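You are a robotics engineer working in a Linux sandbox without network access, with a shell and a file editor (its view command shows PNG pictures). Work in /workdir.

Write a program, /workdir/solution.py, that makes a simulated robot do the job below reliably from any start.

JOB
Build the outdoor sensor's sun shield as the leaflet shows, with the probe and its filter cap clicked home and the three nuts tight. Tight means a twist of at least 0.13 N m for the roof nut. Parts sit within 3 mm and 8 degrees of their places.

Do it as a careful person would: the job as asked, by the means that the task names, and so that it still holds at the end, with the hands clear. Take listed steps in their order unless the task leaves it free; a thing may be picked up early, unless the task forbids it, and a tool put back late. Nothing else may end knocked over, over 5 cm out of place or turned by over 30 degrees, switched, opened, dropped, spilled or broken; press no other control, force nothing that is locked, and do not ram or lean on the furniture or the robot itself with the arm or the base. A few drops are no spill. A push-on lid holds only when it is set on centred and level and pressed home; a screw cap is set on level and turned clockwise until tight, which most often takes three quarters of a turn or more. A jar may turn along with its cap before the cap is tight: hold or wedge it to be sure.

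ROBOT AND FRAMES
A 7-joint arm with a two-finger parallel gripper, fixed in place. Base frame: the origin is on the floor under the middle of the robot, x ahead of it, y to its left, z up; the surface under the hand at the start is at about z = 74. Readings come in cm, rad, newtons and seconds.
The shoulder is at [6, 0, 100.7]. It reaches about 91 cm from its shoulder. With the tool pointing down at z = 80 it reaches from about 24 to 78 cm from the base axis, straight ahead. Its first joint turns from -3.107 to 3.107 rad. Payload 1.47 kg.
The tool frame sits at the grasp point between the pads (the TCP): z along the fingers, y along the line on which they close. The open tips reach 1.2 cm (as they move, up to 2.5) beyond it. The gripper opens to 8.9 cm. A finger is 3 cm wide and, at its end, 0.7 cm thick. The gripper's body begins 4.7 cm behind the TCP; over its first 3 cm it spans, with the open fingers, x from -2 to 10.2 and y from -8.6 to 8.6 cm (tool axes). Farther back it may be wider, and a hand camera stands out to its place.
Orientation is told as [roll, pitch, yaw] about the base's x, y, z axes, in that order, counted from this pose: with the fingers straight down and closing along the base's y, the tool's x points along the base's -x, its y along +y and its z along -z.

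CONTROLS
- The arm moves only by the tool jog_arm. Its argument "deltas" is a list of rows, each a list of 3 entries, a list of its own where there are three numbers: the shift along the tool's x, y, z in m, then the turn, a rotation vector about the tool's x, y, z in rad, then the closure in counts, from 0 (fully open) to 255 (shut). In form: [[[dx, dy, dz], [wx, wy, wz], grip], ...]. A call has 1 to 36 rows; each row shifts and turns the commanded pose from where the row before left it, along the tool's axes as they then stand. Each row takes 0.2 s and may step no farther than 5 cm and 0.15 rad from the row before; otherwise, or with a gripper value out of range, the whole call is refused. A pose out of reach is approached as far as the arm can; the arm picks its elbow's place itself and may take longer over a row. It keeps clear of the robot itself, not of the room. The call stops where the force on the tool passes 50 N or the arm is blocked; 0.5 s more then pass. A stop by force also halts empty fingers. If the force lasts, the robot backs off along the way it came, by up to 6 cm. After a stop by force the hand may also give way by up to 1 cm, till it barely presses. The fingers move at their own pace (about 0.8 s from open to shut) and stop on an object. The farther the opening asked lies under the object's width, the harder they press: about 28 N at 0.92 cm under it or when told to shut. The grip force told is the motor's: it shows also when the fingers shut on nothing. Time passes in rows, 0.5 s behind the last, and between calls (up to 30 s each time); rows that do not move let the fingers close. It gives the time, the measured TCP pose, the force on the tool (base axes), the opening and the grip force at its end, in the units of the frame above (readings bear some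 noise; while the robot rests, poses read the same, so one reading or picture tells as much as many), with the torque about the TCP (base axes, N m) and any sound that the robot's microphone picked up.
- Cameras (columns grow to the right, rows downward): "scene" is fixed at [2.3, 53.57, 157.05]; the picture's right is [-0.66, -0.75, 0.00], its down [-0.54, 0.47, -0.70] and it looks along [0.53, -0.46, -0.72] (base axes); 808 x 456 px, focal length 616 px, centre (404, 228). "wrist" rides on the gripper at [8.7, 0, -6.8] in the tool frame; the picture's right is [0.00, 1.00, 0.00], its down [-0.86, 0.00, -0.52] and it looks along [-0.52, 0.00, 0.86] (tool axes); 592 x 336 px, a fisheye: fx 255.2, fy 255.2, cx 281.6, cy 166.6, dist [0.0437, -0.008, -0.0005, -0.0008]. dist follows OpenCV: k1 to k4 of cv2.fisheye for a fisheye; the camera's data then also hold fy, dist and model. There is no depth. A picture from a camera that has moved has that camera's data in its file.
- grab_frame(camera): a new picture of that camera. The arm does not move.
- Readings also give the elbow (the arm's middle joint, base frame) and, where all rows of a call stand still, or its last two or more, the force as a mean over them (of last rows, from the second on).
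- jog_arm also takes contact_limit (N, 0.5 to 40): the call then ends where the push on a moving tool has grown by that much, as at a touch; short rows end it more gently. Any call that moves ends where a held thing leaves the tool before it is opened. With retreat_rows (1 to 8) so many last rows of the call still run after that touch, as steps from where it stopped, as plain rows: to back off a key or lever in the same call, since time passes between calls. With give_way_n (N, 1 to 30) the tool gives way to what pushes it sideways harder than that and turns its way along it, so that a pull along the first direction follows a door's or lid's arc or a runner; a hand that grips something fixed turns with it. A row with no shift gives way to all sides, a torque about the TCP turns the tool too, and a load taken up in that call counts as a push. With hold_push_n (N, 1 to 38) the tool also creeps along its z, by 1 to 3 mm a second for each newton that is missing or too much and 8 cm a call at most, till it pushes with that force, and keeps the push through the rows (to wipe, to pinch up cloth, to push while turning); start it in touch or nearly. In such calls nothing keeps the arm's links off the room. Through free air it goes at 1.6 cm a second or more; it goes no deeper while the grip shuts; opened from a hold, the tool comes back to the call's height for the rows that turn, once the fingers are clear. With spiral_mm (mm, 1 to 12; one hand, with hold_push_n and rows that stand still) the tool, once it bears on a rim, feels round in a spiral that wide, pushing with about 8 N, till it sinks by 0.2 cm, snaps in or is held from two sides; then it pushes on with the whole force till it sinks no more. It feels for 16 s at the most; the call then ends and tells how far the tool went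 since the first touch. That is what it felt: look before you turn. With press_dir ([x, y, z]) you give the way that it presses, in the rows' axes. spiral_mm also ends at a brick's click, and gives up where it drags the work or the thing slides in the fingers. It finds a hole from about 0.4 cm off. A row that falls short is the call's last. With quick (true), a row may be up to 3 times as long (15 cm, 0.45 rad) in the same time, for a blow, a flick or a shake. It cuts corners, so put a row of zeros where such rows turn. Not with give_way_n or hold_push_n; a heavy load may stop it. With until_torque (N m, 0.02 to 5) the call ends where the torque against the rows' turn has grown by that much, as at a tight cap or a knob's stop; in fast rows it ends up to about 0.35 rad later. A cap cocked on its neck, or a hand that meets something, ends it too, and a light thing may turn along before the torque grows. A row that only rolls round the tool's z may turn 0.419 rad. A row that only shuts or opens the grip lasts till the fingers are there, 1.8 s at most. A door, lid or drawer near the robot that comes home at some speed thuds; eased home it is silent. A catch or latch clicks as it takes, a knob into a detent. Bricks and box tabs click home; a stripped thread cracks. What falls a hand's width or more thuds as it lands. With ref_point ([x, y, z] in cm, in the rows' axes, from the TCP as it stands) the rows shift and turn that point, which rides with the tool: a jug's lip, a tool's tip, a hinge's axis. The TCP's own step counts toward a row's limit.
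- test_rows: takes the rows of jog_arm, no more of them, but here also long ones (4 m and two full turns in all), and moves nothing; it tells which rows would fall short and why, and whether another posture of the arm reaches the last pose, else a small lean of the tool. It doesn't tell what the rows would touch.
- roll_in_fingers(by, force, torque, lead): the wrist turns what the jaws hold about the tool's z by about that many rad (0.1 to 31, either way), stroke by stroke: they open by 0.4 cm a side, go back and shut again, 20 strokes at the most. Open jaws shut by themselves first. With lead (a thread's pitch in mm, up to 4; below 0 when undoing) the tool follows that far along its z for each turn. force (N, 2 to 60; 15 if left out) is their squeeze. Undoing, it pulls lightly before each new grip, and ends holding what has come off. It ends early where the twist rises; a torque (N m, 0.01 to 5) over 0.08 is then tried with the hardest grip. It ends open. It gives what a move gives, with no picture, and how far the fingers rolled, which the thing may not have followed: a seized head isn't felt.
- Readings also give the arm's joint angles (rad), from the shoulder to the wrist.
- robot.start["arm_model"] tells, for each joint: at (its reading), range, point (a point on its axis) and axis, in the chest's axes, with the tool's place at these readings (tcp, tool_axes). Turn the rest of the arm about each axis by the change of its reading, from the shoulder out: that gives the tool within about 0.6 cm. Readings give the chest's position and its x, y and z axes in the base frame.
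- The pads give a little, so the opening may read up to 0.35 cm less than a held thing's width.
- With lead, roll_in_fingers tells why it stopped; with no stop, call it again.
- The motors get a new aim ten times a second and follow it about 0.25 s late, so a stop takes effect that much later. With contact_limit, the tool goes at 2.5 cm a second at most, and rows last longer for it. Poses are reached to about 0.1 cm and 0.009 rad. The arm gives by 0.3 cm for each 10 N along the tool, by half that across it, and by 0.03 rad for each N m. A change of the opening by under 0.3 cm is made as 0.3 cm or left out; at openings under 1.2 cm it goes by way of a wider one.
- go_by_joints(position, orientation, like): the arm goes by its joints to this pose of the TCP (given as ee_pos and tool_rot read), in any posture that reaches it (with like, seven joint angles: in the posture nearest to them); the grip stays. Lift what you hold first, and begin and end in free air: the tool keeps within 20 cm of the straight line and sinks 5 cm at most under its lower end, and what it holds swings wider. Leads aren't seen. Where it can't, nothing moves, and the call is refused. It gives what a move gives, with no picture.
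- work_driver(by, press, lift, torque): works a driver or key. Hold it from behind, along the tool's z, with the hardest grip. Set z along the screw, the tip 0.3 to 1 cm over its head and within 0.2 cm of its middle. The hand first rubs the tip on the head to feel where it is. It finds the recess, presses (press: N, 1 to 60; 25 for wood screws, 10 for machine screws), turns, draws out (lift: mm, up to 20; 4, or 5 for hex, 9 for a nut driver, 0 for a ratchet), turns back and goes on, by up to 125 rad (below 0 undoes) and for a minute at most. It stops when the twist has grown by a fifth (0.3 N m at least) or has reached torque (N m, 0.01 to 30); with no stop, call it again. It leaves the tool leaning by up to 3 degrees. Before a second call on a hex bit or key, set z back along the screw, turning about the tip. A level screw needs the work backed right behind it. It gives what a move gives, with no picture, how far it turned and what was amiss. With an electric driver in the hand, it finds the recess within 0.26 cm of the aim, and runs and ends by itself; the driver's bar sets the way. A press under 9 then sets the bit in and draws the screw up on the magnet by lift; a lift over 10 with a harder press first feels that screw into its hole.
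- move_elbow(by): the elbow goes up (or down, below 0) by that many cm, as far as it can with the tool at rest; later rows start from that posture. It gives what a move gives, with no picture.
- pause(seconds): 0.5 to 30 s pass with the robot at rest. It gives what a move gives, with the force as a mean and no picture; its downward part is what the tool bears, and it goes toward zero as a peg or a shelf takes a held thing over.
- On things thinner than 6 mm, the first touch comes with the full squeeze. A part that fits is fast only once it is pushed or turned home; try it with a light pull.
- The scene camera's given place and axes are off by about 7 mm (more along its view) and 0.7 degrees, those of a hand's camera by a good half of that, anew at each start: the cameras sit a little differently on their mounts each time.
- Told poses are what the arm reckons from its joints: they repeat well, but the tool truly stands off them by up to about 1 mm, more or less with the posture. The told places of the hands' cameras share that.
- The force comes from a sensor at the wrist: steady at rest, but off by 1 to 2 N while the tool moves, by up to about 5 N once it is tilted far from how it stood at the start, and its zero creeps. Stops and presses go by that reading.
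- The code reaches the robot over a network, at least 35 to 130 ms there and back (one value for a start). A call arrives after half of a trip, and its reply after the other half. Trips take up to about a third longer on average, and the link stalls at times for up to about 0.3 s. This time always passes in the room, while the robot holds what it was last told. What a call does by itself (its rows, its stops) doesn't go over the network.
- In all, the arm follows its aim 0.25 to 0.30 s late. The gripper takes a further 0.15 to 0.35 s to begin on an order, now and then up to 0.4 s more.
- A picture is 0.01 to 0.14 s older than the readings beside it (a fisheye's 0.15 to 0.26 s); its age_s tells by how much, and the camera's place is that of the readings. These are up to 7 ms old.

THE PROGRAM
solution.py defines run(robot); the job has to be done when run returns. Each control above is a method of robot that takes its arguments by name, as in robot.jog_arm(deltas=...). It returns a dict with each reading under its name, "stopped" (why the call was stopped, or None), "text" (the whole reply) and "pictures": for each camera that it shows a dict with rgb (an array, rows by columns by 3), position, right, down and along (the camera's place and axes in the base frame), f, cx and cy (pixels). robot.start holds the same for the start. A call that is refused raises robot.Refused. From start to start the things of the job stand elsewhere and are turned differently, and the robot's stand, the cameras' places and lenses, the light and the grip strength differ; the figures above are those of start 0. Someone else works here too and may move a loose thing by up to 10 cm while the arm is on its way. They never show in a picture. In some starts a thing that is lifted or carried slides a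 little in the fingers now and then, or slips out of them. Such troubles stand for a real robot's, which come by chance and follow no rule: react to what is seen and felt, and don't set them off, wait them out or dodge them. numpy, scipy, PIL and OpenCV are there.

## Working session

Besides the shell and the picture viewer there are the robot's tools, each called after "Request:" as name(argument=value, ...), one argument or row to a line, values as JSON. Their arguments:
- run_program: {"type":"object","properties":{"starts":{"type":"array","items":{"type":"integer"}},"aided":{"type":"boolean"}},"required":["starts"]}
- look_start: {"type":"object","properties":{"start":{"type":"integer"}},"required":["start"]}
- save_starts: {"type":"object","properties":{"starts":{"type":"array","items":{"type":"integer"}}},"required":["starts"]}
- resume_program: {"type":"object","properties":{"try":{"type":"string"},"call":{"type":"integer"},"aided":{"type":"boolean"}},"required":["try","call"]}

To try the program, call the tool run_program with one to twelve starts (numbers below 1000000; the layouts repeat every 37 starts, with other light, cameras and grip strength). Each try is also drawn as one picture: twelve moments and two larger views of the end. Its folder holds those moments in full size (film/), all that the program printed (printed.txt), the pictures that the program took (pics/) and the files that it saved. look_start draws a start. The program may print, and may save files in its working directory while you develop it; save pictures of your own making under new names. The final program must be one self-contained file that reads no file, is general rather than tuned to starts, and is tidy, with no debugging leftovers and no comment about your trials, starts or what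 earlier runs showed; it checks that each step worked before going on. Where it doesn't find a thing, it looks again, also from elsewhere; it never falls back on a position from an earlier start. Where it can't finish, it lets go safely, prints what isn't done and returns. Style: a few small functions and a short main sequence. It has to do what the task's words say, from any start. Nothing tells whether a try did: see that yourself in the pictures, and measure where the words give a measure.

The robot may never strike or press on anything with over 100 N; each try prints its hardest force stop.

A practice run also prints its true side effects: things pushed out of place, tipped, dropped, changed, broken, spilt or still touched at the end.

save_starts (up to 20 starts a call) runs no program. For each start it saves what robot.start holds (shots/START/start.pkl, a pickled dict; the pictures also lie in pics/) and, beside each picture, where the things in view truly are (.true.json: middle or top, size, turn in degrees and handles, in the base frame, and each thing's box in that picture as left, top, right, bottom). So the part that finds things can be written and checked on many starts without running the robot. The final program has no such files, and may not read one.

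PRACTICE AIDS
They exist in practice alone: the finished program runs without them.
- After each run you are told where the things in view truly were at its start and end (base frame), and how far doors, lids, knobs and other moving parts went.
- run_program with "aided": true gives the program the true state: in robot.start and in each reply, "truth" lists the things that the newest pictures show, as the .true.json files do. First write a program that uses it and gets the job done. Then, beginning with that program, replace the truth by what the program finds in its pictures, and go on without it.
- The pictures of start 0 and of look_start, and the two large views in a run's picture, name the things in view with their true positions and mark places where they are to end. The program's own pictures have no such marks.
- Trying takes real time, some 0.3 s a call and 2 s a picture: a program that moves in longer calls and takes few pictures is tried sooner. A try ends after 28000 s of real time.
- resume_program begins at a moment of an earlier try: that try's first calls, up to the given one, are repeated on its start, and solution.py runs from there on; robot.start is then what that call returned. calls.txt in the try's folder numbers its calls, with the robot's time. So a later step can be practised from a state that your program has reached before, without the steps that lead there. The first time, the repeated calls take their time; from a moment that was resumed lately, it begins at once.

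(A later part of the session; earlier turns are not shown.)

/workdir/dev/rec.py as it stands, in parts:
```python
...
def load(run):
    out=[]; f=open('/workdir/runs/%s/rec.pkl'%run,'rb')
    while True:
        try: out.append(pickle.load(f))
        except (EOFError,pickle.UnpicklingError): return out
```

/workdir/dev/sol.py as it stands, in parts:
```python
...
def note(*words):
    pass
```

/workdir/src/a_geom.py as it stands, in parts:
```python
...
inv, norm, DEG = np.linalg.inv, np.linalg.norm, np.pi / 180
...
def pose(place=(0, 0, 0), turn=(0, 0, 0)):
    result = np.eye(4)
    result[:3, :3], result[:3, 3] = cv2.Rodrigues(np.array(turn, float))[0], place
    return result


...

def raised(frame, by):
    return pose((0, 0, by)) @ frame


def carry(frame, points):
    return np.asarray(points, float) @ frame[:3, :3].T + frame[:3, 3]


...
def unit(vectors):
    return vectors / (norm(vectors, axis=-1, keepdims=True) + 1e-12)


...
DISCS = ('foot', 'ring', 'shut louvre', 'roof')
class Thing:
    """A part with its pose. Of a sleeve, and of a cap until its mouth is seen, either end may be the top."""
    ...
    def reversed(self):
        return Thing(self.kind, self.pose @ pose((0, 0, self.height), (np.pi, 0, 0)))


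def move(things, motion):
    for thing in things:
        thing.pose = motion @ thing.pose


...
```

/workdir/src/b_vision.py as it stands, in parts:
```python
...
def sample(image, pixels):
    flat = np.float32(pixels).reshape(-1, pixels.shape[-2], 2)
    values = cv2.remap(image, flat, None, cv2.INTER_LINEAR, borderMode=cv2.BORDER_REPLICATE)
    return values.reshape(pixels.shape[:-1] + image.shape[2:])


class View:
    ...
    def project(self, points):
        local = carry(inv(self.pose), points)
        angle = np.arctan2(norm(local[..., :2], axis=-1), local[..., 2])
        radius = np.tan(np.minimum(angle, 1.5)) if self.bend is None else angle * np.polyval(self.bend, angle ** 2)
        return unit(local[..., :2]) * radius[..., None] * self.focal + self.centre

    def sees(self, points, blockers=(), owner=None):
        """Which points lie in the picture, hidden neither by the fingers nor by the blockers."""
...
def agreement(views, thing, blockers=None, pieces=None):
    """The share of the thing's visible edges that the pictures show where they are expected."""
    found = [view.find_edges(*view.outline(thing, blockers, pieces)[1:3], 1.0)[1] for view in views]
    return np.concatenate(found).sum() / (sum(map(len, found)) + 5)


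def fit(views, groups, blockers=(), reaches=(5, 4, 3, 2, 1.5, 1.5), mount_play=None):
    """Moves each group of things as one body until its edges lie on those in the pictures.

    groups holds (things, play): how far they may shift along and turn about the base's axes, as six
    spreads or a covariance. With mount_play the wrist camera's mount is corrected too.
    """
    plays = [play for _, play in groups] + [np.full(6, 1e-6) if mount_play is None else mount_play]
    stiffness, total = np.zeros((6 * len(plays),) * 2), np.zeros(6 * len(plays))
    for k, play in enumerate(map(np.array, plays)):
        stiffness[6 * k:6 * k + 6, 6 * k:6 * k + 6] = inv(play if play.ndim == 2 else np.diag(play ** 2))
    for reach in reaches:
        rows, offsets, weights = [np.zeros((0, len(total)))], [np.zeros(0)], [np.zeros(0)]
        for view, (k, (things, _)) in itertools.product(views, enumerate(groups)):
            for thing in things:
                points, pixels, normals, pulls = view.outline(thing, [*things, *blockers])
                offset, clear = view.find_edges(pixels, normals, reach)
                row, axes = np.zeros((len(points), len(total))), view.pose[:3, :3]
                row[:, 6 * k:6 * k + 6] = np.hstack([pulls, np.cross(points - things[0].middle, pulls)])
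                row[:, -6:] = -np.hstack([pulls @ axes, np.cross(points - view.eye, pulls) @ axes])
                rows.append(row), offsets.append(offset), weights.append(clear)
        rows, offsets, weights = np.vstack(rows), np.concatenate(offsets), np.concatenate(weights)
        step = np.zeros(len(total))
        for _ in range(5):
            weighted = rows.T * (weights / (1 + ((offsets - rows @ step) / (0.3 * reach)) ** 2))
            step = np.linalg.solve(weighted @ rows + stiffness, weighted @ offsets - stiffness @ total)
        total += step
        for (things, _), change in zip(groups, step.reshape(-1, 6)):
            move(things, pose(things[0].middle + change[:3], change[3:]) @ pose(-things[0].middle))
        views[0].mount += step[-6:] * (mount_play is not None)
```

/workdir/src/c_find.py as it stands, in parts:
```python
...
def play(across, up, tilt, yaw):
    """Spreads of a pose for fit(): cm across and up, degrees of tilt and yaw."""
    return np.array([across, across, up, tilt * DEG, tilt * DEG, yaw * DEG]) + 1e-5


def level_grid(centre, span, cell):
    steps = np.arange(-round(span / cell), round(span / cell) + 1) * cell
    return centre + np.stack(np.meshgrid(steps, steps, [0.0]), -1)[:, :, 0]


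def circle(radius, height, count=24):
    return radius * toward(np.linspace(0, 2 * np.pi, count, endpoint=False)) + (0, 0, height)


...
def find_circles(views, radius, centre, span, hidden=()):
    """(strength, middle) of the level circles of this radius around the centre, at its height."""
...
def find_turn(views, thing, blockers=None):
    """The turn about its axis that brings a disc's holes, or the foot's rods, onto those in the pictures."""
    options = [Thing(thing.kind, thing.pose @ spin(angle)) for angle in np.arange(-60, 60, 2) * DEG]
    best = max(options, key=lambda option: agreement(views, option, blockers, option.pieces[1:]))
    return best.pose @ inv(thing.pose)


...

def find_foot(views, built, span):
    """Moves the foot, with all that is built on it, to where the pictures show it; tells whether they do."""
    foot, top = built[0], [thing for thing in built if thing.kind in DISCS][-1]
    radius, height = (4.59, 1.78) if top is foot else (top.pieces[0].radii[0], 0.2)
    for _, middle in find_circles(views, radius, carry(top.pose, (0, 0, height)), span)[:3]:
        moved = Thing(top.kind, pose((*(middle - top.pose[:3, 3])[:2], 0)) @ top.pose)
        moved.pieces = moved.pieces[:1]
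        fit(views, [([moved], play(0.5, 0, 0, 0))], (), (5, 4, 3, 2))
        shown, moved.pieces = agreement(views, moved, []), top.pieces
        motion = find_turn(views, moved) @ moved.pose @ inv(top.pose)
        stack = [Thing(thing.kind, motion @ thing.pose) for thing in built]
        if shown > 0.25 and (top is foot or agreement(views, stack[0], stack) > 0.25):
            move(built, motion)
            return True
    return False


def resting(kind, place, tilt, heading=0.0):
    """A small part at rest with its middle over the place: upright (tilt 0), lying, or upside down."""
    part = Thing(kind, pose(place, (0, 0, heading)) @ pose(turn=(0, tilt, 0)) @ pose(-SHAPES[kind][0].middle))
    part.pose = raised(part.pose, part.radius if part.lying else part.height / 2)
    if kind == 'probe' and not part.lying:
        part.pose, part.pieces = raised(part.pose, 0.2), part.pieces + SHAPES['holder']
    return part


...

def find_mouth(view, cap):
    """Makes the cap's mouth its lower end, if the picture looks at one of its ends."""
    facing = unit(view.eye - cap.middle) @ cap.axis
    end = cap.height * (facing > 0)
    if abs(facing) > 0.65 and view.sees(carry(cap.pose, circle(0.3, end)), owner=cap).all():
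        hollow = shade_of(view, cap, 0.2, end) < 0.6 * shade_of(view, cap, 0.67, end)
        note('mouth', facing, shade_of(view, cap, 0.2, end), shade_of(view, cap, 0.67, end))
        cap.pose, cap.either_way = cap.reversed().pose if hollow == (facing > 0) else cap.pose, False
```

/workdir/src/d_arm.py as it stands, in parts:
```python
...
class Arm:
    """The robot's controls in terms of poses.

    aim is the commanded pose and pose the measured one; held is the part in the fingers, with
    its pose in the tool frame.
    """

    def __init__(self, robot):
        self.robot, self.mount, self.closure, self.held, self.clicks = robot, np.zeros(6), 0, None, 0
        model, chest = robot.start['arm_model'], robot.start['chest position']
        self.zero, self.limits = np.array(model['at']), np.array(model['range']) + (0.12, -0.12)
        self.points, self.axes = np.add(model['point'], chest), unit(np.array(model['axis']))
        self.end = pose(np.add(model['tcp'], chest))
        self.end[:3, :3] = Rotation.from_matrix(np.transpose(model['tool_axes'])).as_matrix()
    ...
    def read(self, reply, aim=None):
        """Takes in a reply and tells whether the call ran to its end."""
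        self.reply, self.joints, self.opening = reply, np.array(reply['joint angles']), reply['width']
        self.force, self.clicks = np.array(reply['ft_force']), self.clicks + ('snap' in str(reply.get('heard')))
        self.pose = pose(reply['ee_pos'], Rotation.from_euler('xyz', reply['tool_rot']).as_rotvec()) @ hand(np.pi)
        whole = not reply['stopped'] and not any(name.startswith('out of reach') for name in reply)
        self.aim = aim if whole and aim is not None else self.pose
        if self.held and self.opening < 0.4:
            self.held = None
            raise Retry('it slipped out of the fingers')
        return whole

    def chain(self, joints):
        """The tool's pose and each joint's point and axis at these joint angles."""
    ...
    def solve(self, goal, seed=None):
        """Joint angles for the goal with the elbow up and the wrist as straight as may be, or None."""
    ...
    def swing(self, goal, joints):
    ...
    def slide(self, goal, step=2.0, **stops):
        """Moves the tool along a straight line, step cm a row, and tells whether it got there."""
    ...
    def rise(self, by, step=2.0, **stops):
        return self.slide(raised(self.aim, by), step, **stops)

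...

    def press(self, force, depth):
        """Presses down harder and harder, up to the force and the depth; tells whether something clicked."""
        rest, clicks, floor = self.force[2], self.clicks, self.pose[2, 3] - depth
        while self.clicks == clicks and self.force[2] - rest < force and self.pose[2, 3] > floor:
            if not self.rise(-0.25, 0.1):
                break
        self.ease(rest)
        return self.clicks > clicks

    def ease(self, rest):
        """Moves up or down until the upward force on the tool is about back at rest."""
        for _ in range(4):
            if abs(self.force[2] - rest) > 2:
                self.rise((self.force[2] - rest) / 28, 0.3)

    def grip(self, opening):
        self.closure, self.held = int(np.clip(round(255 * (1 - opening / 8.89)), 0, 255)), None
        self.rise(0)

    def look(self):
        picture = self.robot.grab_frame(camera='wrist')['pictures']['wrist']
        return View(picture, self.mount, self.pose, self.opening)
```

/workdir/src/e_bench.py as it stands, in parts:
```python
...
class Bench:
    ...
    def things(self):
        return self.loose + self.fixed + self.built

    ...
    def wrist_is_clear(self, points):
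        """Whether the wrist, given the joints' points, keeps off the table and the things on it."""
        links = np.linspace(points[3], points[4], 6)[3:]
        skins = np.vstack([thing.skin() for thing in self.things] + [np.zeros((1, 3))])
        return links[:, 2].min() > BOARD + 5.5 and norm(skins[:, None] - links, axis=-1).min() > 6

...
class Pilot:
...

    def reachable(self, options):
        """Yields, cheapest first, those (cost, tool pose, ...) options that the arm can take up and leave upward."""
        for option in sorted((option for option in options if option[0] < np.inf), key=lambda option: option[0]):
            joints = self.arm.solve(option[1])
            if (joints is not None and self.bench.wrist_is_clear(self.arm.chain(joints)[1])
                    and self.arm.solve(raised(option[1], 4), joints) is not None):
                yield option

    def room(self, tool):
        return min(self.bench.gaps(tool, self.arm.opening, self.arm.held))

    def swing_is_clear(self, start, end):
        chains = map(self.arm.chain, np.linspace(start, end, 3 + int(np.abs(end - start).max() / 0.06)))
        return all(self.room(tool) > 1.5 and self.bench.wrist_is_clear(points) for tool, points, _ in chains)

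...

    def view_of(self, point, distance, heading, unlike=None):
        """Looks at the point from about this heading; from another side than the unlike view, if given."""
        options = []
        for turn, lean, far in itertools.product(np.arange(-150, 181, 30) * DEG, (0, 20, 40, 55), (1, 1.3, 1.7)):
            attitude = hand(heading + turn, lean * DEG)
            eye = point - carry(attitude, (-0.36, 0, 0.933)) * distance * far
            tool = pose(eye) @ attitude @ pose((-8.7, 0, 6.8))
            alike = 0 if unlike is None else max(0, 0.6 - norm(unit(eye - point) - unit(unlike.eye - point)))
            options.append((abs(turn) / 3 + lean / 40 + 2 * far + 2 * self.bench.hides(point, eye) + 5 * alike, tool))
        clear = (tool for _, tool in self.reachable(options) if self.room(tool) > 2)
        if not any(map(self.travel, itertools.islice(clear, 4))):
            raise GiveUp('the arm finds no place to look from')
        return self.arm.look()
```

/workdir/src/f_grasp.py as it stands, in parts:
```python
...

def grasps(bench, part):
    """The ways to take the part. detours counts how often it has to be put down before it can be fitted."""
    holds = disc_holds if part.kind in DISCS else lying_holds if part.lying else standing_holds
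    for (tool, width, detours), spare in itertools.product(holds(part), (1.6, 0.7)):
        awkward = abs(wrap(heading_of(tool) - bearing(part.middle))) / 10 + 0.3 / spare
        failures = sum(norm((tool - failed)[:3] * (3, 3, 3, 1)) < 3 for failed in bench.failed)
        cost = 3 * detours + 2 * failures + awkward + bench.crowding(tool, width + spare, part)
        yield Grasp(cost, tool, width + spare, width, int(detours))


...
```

View /workdir/v/m.png

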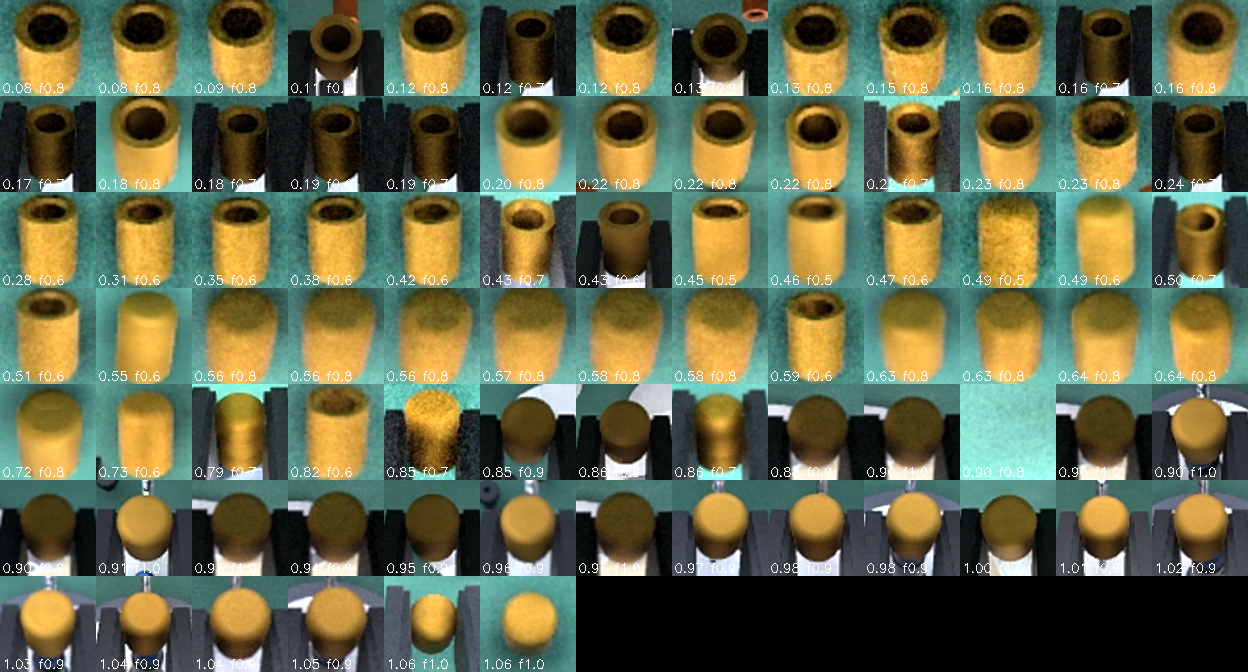

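```bash
cd /workdir; cp -r src old/src017; python3 - <<'EOF'
def sub(p,*pairs):
    s=open(p).read()
    for a,b in pairs:
        assert s.count(a)==1,(p,s.count(a),a[:60])
        s=s.replace(a,b)
    open(p,'w').write(s)
def between(p,a,b,new):
    s=open(p).read(); i=s.index(a); j=s.index(b,i) if b else len(s)
    open(p,'w').write(s[:i]+new+s[j:])
open('dev/ed.py','w').write('''def sub(p,*pairs):
    s=open(p).read()
    for a,b in pairs:
        assert s.count(a)==1,(p,s.count(a),a[:60])
        s=s.replace(a,b)
    open(p,'w').write(s)
def between(p,a,b,new):
    s=open(p).read(); i=s.index(a); j=s.index(b,i) if b else len(s)
    open(p,'w').write(s[:i]+new+s[j:])
''')
sub('src/a_geom.py',("""def raised(frame, by):""","""def about(point, turn):
    return pose(point, turn) @ pose(-np.asarray(point))


def raised(frame, by):"""))
sub('src/b_vision.py',("move(things, pose(things[0].middle + change[:3], change[3:]) @ pose(-things[0].middle))","move(things, pose(change[:3]) @ about(things[0].middle, change[3:]))"))
between('src/c_find.py','def find_foot(','def resting(','''def fit_stack(views, built, motion, blockers=()):
    """Fits the foot and its top part, starting from this motion: how well the pictures show them, and the motion."""
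    stack = [Thing(thing.kind, motion @ thing.pose) for thing in built]
    shown = stack[:1] + [thing for thing in stack[1:] if thing.kind in DISCS or len(stack) < 4][-1:]
    blockers = [thing for thing in (*stack, *blockers) if thing not in shown]
    fit(views, [(shown, play(0.3, 0.06, 0.1, 2))], blockers, (4, 3, 2, 1.5, 1.5))
    return agreement(views, stack[0], shown + blockers), stack[0].pose @ inv(built[0].pose)


def find_foot(views, built, span):
    """Moves the foot, with all that is built on it, to where the pictures show it; tells whether they do."""
    foot, top, options = built[0], [thing for thing in built if thing.kind in DISCS][-1], []
    radius, height = (4.59, 1.78) if top is foot else (top.pieces[0].radii[0], 0.2)
    centre = carry(top.pose, (0, 0, height))
    for _, middle in find_circles(views, radius, centre, span)[:3]:
        for start in level_grid(middle - centre, 0.7 * (top is not foot), 0.7).reshape(-1, 3):
            disc = Thing(top.kind, pose(start) @ top.pose)
            disc.pieces = disc.pieces[:1]
            fit(views, [([disc], play(0.5, 0, 0, 0))], (), (5, 4, 3, 2))
            options.append((agreement(views, disc, []), disc.pose @ inv(top.pose)))
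    share, motion = max(options, key=lambda option: option[0], default=(0, None))
    if share > 0.25:
        stack = [Thing(thing.kind, motion @ thing.pose) for thing in built]
        turned = find_turn(views, stack[0], [thing for thing in stack if thing.kind in DISCS][1:][-1:]) @ motion
        fits = [fit_stack(views, built, start) for start in (motion, turned)]
        share, motion = fits[int(fits[1][0] > fits[0][0] + 0.03)]
    if share > 0.25:
        move(built, motion)
    return share > 0.25


''')
between('src/c_find.py','def find_mouth(',None,'''def find_mouth(view, cap):
    """Makes the cap's mouth its lower end, if the picture shows which end that is."""
    facing = unit(view.eye - cap.middle) @ cap.axis
    inner, outer = (carry(cap.pose, np.vstack([circle(radius, cap.height * (facing > 0)) for radius in radii]))
                    for radii in ((0.15, 0.3, 0.45), (0.6, 0.7)))
    red = cv2.GaussianBlur(view.rgb[..., 0], (0, 0), 1)
    shade = np.percentile(sample(red, view.project(inner)), 15) / np.percentile(sample(red, view.project(outer)) + 1, 85)
    note('mouth', facing, shade)
    if abs(facing) > 0.65 and not 0.38 < shade < 0.52 and view.sees(inner[:48], owner=cap).all():
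        cap.pose, cap.either_way = cap.reversed().pose if (shade < 0.45) == (facing > 0) else cap.pose, False
''')
sub('src/d_arm.py',("""        self.force, self.clicks = np.array(reply['ft_force']), self.clicks + ('snap' in str(reply.get('heard')))
""","""        self.load = np.r_[reply['ft_force'], reply['moment']]
        self.clicks += 'snap' in str(reply.get('heard'))
"""),("""    its pose in the tool frame.
""","""    its pose in the tool frame; load is the force and the torque on the tool.
"""))
between('src/d_arm.py','    def press(','    def grip(','''    def press(self, force, depth):
        """Presses straight down, harder and harder, until it clicks or has the force or the depth; then eases off."""
        rest, clicks, start, slack = self.load[2], self.clicks, self.pose, self.aim
        while self.clicks == clicks and self.load[2] - rest < force and start[2, 3] - self.pose[2, 3] < depth:
            plumb = raised(start, self.pose[2, 3] - start[2, 3] - 0.22)
            if not self.slide(plumb @ inv(self.pose) @ self.aim, 0.1):
                break
        self.slide(raised(slack, self.pose[2, 3] - start[2, 3]), 0.3)
        for _ in range(3):
            if abs(self.load[2] - rest) > 2.5:
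                self.rise((self.load[2] - rest) / 28, 0.3)

    def let_down(self, floor, step):
        """Lowers the tool to this height, yielding to what pushes it aside or twists it; tells whether it got there."""
        rest, touched = self.load, False
        for _ in range(14):
            push, left = self.load - rest, self.pose[2, 3] - floor
            if left < 0.15 or push[2] > 8:
                break
            if touched or norm(push[:3]) > 2:
                aside = 0.05 * unit(push[:2]) * (norm(push[:2]) > 0.7)
                twist = 0.008 * np.sign(push[5]) * (abs(push[5]) > 0.04)
                self.slide(pose((*aside, -0.18)) @ about(self.aim[:3, 3], (0, 0, twist)) @ self.aim, 0.1)
                touched = False
            else:
                touched = not self.rise(-left, step, contact_limit=5)
        return self.pose[2, 3] - floor < 0.25

''')
between('src/e_bench.py','    def reachable(','    def room(','''    def reachable(self, options, lift=4):
        """Yields, cheapest first, those (cost, tool pose, ...) options that the arm can take up and leave upward."""
        for option in sorted((option for option in options if option[0] < np.inf), key=lambda option: option[0]):
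            joints = self.arm.solve(option[1])
            if (joints is not None and self.bench.wrist_is_clear(self.arm.chain(joints)[1])
                    and self.arm.solve(raised(option[1], lift), joints) is not None):
                yield option

''')
between('src/e_bench.py','    def swing_is_clear(','    def view_of(','''    def swing_is_clear(self, start, end, margin):
        chains = map(self.arm.chain, np.linspace(start, end, 3 + int(np.abs(end - start).max() / 0.06)))
        return all(self.room(tool) > margin and self.bench.wrist_is_clear(points) for tool, points, _ in chains)

    def places_over(self, tool, joints, margin):
        """(height, joint angles) of the poses straight over the tool's that have this much room."""
        for height in (0, 3, 6, 10, 15, 21, 27):
            joints = self.arm.solve(raised(tool, height), joints)
            if joints is None:
                break
            if self.room(raised(tool, height)) > margin:
                yield height, joints

    def travel(self, tool, above=0.0):
        """Goes to so far above this pose: rises as needed, swings over by the joints and comes down."""
        arm, joints, goal = self.arm, self.arm.solve(tool), raised(tool, above)
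        for margin in () if joints is None else (4, 8, 12, 1.5) if arm.held else (1.5, 4, 8):
            ways = itertools.product(self.places_over(arm.aim, arm.joints, margin),
                                     self.places_over(goal, joints, margin))
            for (lift, start), (drop, end) in sorted(ways, key=lambda way: (way[0][0] + 9) * (way[1][0] + 9)):
                if self.swing_is_clear(start, end, margin):
                    if (not lift or arm.rise(lift)) and arm.swing(raised(goal, drop), end):
                        return not drop or arm.slide(goal, contact_limit=8)
                    break
        return False

''')
sub('src/e_bench.py',("key=lambda way: (way[0][0] + 9) * (way[1][0] + 9))","key=lambda way: np.hypot(way[0][0], way[1][0]))"))
sub('src/f_grasp.py',('''def grasps(bench, part):
    """The ways to take the part. detours counts how often it has to be put down before it can be fitted."""
    holds = disc_holds if part.kind in DISCS else lying_holds if part.lying else standing_holds
    for (tool, width, detours), spare in itertools.product(holds(part), (1.6, 0.7)):
''','''def grasps(bench, part, direct=False):
    """The ways to take the part. detours counts how often it has to be put down before it can be fitted."""
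    holds = (disc_holds if part.kind in DISCS else lying_holds if part.lying else standing_holds)(part)
    holds = [hold for hold in holds if not direct or hold[2] < 1]
    for (tool, width, detours), spare in itertools.product(holds, (1.6, 0.7)):
'''))
EOF
python3 -c "import sys;sys.path.insert(0,'dev');import h"
```

```text
(no output)
```

```bash
cd /workdir; ls; wc -l src/*.py
```

```text
data
dev
old
pics
runs
shots
solution.py
src
start0
t2.py
tr.py
v
  192 src/a_geom.py
  126 src/b_vision.py
  250 src/c_find.py
  143 src/d_arm.py
  146 src/e_bench.py
  103 src/f_grasp.py
  373 src/g_job.py
 1333 total
```

```bash
cd /workdir; cat src/a_*.py src/b_*.py
```

```text
"""Builds the outdoor sensor's sun shield as its leaflet shows.

Lengths are in cm and angles in rad; a pose is a 4 x 4 matrix in the base frame. A part's own
frame sits at the middle of its lower end, with z toward the end that is up in the finished shield.
"""
import collections
import contextlib
import functools
import itertools

import cv2
import numpy as np
from scipy.ndimage import gaussian_filter1d
from scipy.spatial.transform import Rotation

inv, norm, DEG = np.linalg.inv, np.linalg.norm, np.pi / 180
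TABLE, BOARD = 74.0, 75.0
THIRDS = np.arange(3) * 120 * DEG
ROD_CIRCLE, ROD_TOP = 3.2, 15.8


class Retry(Exception):
    """A part slipped, was moved or did not go on: it has to be looked for again."""


class GiveUp(Exception):
    """The job cannot go on."""


# ---------------------------------------------------------------- poses and shapes

def pose(place=(0, 0, 0), turn=(0, 0, 0)):
    result = np.eye(4)
    result[:3, :3], result[:3, 3] = cv2.Rodrigues(np.array(turn, float))[0], place
    return result


def spin(angle):
    return pose(turn=(0, 0, angle))


def about(point, turn):
    return pose(point, turn) @ pose(-np.asarray(point))


def raised(frame, by):
    return pose((0, 0, by)) @ frame


def carry(frame, points):
    return np.asarray(points, float) @ frame[:3, :3].T + frame[:3, 3]


def turn_of(frame):
    return Rotation.from_matrix(frame[:3, :3]).as_rotvec()


def unit(vectors):
    return vectors / (norm(vectors, axis=-1, keepdims=True) + 1e-12)


def toward(angle):
    return np.stack([np.cos(angle), np.sin(angle), 0 * angle], -1)


def bearing(vector):
    return np.arctan2(vector[1], vector[0])


def wrap(angle, period=2 * np.pi):
    return (angle + period / 2) % period - period / 2


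class Piece:
    """A solid of revolution, given by its outline of (radius, height) pairs from below."""

    def __init__(self, outline, bore=0.0, at=(0, 0, 0)):
        self.radii, self.heights = np.array(outline, float).T
        self.bore, self.at = bore, np.array(at, float)
        self.middle = self.at + (0, 0, (self.heights[0] + self.heights[-1]) / 2)
        self.size = np.hypot(self.radii.max(), np.ptp(self.heights) / 2)

    def gap(self, points):
        """About how far the points lie outside the solid; below zero inside it."""
        x, y, z = np.moveaxis(points - self.at, -1, 0)
        radius = np.hypot(x, y)
        wall = np.maximum(radius - np.interp(z, self.heights, self.radii), self.bore - radius if self.bore else -9)
        return np.maximum(wall, np.maximum(self.heights[0] - z, z - self.heights[-1]))

    def edges(self, eye):
        """Points and tangents of the circles and of the sides as seen from the eye."""
        circles = list(zip(self.radii, self.heights))
        if self.bore:
            circles.append((self.bore, self.heights[-1 if eye[2] > self.middle[2] else 0]))
        points, tangents = [], []
        for radius, height in circles:
            angles = np.linspace(0, 2 * np.pi, 16 + int(12 * radius), endpoint=False)
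            points.append(radius * toward(angles) + (0, 0, height))
            tangents.append(toward(angles + np.pi / 2))
        away = eye - self.at
        for k in np.flatnonzero((np.diff(self.radii) == 0) & (self.radii[1:] < norm(away[:2]))):
            heights = np.arange(self.heights[k] + 0.15, self.heights[k + 1] - 0.1, 0.15)
            for side in (-1, 1):
                angle = bearing(away) + side * np.arccos(self.radii[k] / norm(away[:2]))
                points.append(self.radii[k] * toward(angle) + np.outer(heights, (0, 0, 1)))
                tangents.append(np.tile((0, 0, 1), (len(heights), 1)))
        return np.vstack(points) + self.at, np.vstack(tangents)

    def skin(self):
        heights = np.arange(self.heights[0], self.heights[-1], 0.6)
        circles = [*zip(self.radii, self.heights), *zip(np.interp(heights, self.heights, self.radii), heights)]
        return self.at + np.vstack([radius * toward(np.linspace(0, 2 * np.pi, 6 + int(7 * radius), endpoint=False))
                                    + (0, 0, height) for radius, height in circles])


def three(outline):
    return [Piece(outline, at=ROD_CIRCLE * toward(angle)) for angle in THIRDS]


LOUVRE = [(5.4, 0.24), (4.0, 1.6), (2.43, 1.6), (2.43, 2.4)]
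SHAPES = {
    'foot': [Piece([(5.7, 0), (5.7, 1.2), (4.59, 1.2), (4.59, 1.78), (0.93, 1.78), (0.93, 3.0)]),
             *three([(0.235, 1.8), (0.235, ROD_TOP - 0.08), (0.165, ROD_TOP)])],
    'ring': [Piece(LOUVRE, 2.11), *three([(0.3, 1.6)])],
    'shut louvre': [Piece(LOUVRE), *three([(0.3, 1.6)])],
    'roof': [Piece([(6.0, 0.2), (5.0, 1.2), (0.78, 1.2), (0.78, 2.32)]), *three([(0.3, 1.2)])],
    'probe': [Piece([(0.17, 0), (0.39, 0.28), (0.39, 1), (0.69, 1), (0.69, 5), (0.47, 5), (0.47, 5.97), (0.31, 6.2)])],
    'cap': [Piece([(0.8, 0), (0.8, 2.1), (0.7, 2.2)])],
    'sleeve': [Piece([(0.6, 0), (0.6, 1.8)], 0.37)],
    'nut': [Piece([(0.62, 0), (0.62, 1.1), (0.99, 1.1), (0.99, 2.19)], 0.27)],
    'holder': [Piece([(0.89, -0.2), (0.89, 1.0)])],
    'peg': [Piece([(0.25, 0), (0.25, 0.8)])],
}
SKINS = {kind: np.vstack([piece.skin() for piece in pieces]) for kind, pieces in SHAPES.items()}
DISCS = ('foot', 'ring', 'shut louvre', 'roof')


class Thing:
    """A part with its pose. Of a sleeve, and of a cap until its mouth is seen, either end may be the top."""

    def __init__(self, kind, frame):
        self.kind, self.pose, self.pieces = kind, frame, SHAPES[kind]
        self.either_way = kind in ('sleeve', 'cap')

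    @property
    def radius(self):
        return self.pieces[0].radii.max()

    @property
    def height(self):
        return self.pieces[0].heights[-1]

    @property
    def middle(self):
        return carry(self.pose, self.pieces[0].middle)

    @property
    def axis(self):
        return self.pose[:3, 2]

    @property
    def lying(self):
        return abs(self.axis[2]) < 0.7

    def skin(self):
        return carry(self.pose, SKINS[self.kind])

    def reversed(self):
        return Thing(self.kind, self.pose @ pose((0, 0, self.height), (np.pi, 0, 0)))


def move(things, motion):
    for thing in things:
        thing.pose = motion @ thing.pose


def tip_reach(opening):
    """How far the fingertips stand beyond the TCP."""
    return np.sqrt(30.25 - (opening / 2 - 0.9) ** 2) - 3.0


def hand_boxes(opening):
    """Lower and upper corners, in the tool frame, of boxes around the fingers, the body and the camera."""
    tip, inner = tip_reach(opening), opening / 2
    boxes = []
    for half, thickness, back, front in ((1.5, 0.75, tip - 1.6, tip), (1.5, 1.25, tip - 3.8, tip - 1.6),
                                         (1.9, 3.2, -4.7, tip - 3.8)):
        boxes += [[(-half, inner, back), (half, inner + thickness, front)],
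                  [(-half, -inner - thickness, back), (half, -inner, front)]]
    wide = max(5.2, inner + 4.15)
    return np.array(boxes + [[(-2.3, -wide, -7.7), (2.7, wide, -4.67)], [(-4.7, -5.0, -20), (4.7, 5.0, -7.7)],
                             [(2.2, -2.3, -9.3), (10.2, 2.3, -4.7)]])


# ---------------------------------------------------------------- pictures and fitting

def sample(image, pixels):
    flat = np.float32(pixels).reshape(-1, pixels.shape[-2], 2)
    values = cv2.remap(image, flat, None, cv2.INTER_LINEAR, borderMode=cv2.BORDER_REPLICATE)
    return values.reshape(pixels.shape[:-1] + image.shape[2:])


class View:
    """A picture with its camera. mount corrects the camera's told pose and is shared by all wrist views."""

    def __init__(self, picture, mount=None, tool=None, opening=0.0):
        self.rgb, self.tool, self.opening = np.float32(picture['rgb']), tool, opening
        self.mount = np.zeros(6) if mount is None else mount
        left, _, right = np.linalg.svd(np.column_stack([picture[name] for name in ('right', 'down', 'along')]))
        self.told = pose(picture['position'])
        self.told[:3, :3] = left @ right
        self.focal = np.array([picture['f'], picture.get('fy', picture['f'])])
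        self.centre = np.array([picture['cx'], picture['cy']])
        self.bend = np.r_[picture['dist'][::-1], 1] if picture.get('model') == 'fisheye' else None

    @property
    def pose(self):
        return self.told @ pose(self.mount[:3], self.mount[3:])

    @property
    def eye(self):
        return self.pose[:3, 3]

    def project(self, points):
        local = carry(inv(self.pose), points)
        angle = np.arctan2(norm(local[..., :2], axis=-1), local[..., 2])
        radius = np.tan(np.minimum(angle, 1.5)) if self.bend is None else angle * np.polyval(self.bend, angle ** 2)
        return unit(local[..., :2]) * radius[..., None] * self.focal + self.centre

    def sees(self, points, blockers=(), owner=None):
        """Which points lie in the picture, hidden neither by the fingers nor by the blockers."""
        pixels, eye = self.project(points), self.eye
        seen = np.all((pixels > 4) & (pixels < np.array(self.rgb.shape[1::-1]) - 5), -1)
        if self.tool is not None:
            seen &= norm(pixels - self.centre, axis=-1) < 275
            start = carry(inv(self.tool), eye)
            rays = carry(inv(self.tool), points) - start + 1e-9
            for low, high in hand_boxes(self.opening)[:-2]:
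                pad = 0.0 if owner and norm(owner.middle - self.tool[:3, 3]) < 5 else 0.25
                ends = np.stack([(low - (0.25, pad, 0.25) - start) / rays, (high + (0.25, pad, 0.25) - start) / rays])
                seen &= ends.min(0).max(-1) > np.minimum(ends.max(0).min(-1), 0.99)
        for thing in blockers:
            local = carry(inv(thing.pose), points[seen])
            rays = unit(carry(inv(thing.pose), eye) - local)
            free = np.ones(len(local), bool)
            for piece in thing.pieces:
                nearest = np.sum((piece.middle - local) * rays, -1)
                near = norm(local + nearest[:, None] * rays - piece.middle, axis=-1) < piece.size + 0.2
                if piece.heights[-1] > piece.heights[0] and near.any():
                    steps = np.maximum(nearest[near, None] + np.linspace(-1, 1, 48) * piece.size, 0.1)
                    gaps = piece.gap(local[near, None] + steps[..., None] * rays[near, None])
                    free[near] &= gaps.min(1) > (-0.02 if thing is owner else 0.15)
            seen[seen] = free
        return seen

    def outline(self, thing, blockers=None, pieces=None):
        """The thing's visible edge points, their pixels, the edges' normals in the picture and in space."""
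        eye = carry(inv(thing.pose), self.eye)
        points, tangents = map(np.vstack, zip(*[piece.edges(eye) for piece in pieces or thing.pieces]))
        points, tangents = carry(thing.pose, points), tangents @ thing.pose[:3, :3].T
        seen = self.sees(points, [] if blockers is None else {thing, *blockers}, thing)
        points, tangents = points[seen], tangents[seen]
        pixels = self.project(points)
        slopes = (self.project(points[:, None] + 0.01 * np.eye(3)) - pixels[:, None]) / 0.01
        normals = unit(np.einsum('ni,nij->nj', tangents, slopes))[:, ::-1] * (1, -1)
        return points, pixels, normals, np.einsum('nij,nj->ni', slopes, normals)

    def find_edges(self, pixels, normals, reach):
        """Offset along each normal of the best edge within reach (pixels), and how clear it is (0 to 1)."""
        if not len(pixels):
            return np.zeros(0), np.zeros(0)
        steps = np.arange(-reach - 2, reach + 2.1, 0.5)
        lines = pixels[:, None] + steps[:, None] * normals[:, None]
        along = (normals[:, ::-1] * (0.7, -0.7))[:, None]
        profiles = sum(sample(self.rgb, lines + side * along) for side in (-1, 0, 1)) / 3
        slope = norm(gaussian_filter1d(profiles, 1.0, axis=1, order=1, mode='nearest'), axis=-1)[:, 3:-3] * 2
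        before, peak, after = slope[:, :-2], slope[:, 1:-1], slope[:, 2:]
        offsets = steps[4:-4] + 0.25 * (before - after) / np.minimum(before - 2 * peak + after, -1e-3)
        clear = ((peak >= before) & (peak > after)) * peak ** 2 / (peak ** 2 + 15 ** 2)
        best = np.arange(len(pixels)), np.argmax(clear * np.exp(-0.3 * (steps[4:-4] / reach) ** 2), 1)
        return np.clip(offsets[best], -reach - 1, reach + 1), clear[best]


def agreement(views, thing, blockers=None, pieces=None):
    """The share of the thing's visible edges that the pictures show where they are expected."""
    found = [view.find_edges(*view.outline(thing, blockers, pieces)[1:3], 1.0)[1] for view in views]
    return np.concatenate(found).sum() / (sum(map(len, found)) + 5)


def fit(views, groups, blockers=(), reaches=(5, 4, 3, 2, 1.5, 1.5), mount_play=None):
    """Moves each group of things as one body until its edges lie on those in the pictures.

    groups holds (things, play): how far they may shift along and turn about the base's axes, as six
    spreads or a covariance. With mount_play the wrist camera's mount is corrected too.
    """
    plays = [play for _, play in groups] + [np.full(6, 1e-6) if mount_play is None else mount_play]
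    stiffness, total = np.zeros((6 * len(plays),) * 2), np.zeros(6 * len(plays))
    for k, play in enumerate(map(np.array, plays)):
        stiffness[6 * k:6 * k + 6, 6 * k:6 * k + 6] = inv(play if play.ndim == 2 else np.diag(play ** 2))
    for reach in reaches:
        rows, offsets, weights = [np.zeros((0, len(total)))], [np.zeros(0)], [np.zeros(0)]
        for view, (k, (things, _)) in itertools.product(views, enumerate(groups)):
            for thing in things:
                points, pixels, normals, pulls = view.outline(thing, [*things, *blockers])
                offset, clear = view.find_edges(pixels, normals, reach)
                row, axes = np.zeros((len(points), len(total))), view.pose[:3, :3]
                row[:, 6 * k:6 * k + 6] = np.hstack([pulls, np.cross(points - things[0].middle, pulls)])
                row[:, -6:] = -np.hstack([pulls @ axes, np.cross(points - view.eye, pulls) @ axes])
                rows.append(row), offsets.append(offset), weights.append(clear)
        rows, offsets, weights = np.vstack(rows), np.concatenate(offsets), np.concatenate(weights)
        step = np.zeros(len(total))
        for _ in range(5):
            weighted = rows.T * (weights / (1 + ((offsets - rows @ step) / (0.3 * reach)) ** 2))
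            step = np.linalg.solve(weighted @ rows + stiffness, weighted @ offsets - stiffness @ total)
        total += step
        for (things, _), change in zip(groups, step.reshape(-1, 6)):
            move(things, pose(change[:3]) @ about(things[0].middle, change[3:]))
        views[0].mount += step[-6:] * (mount_play is not None)
```

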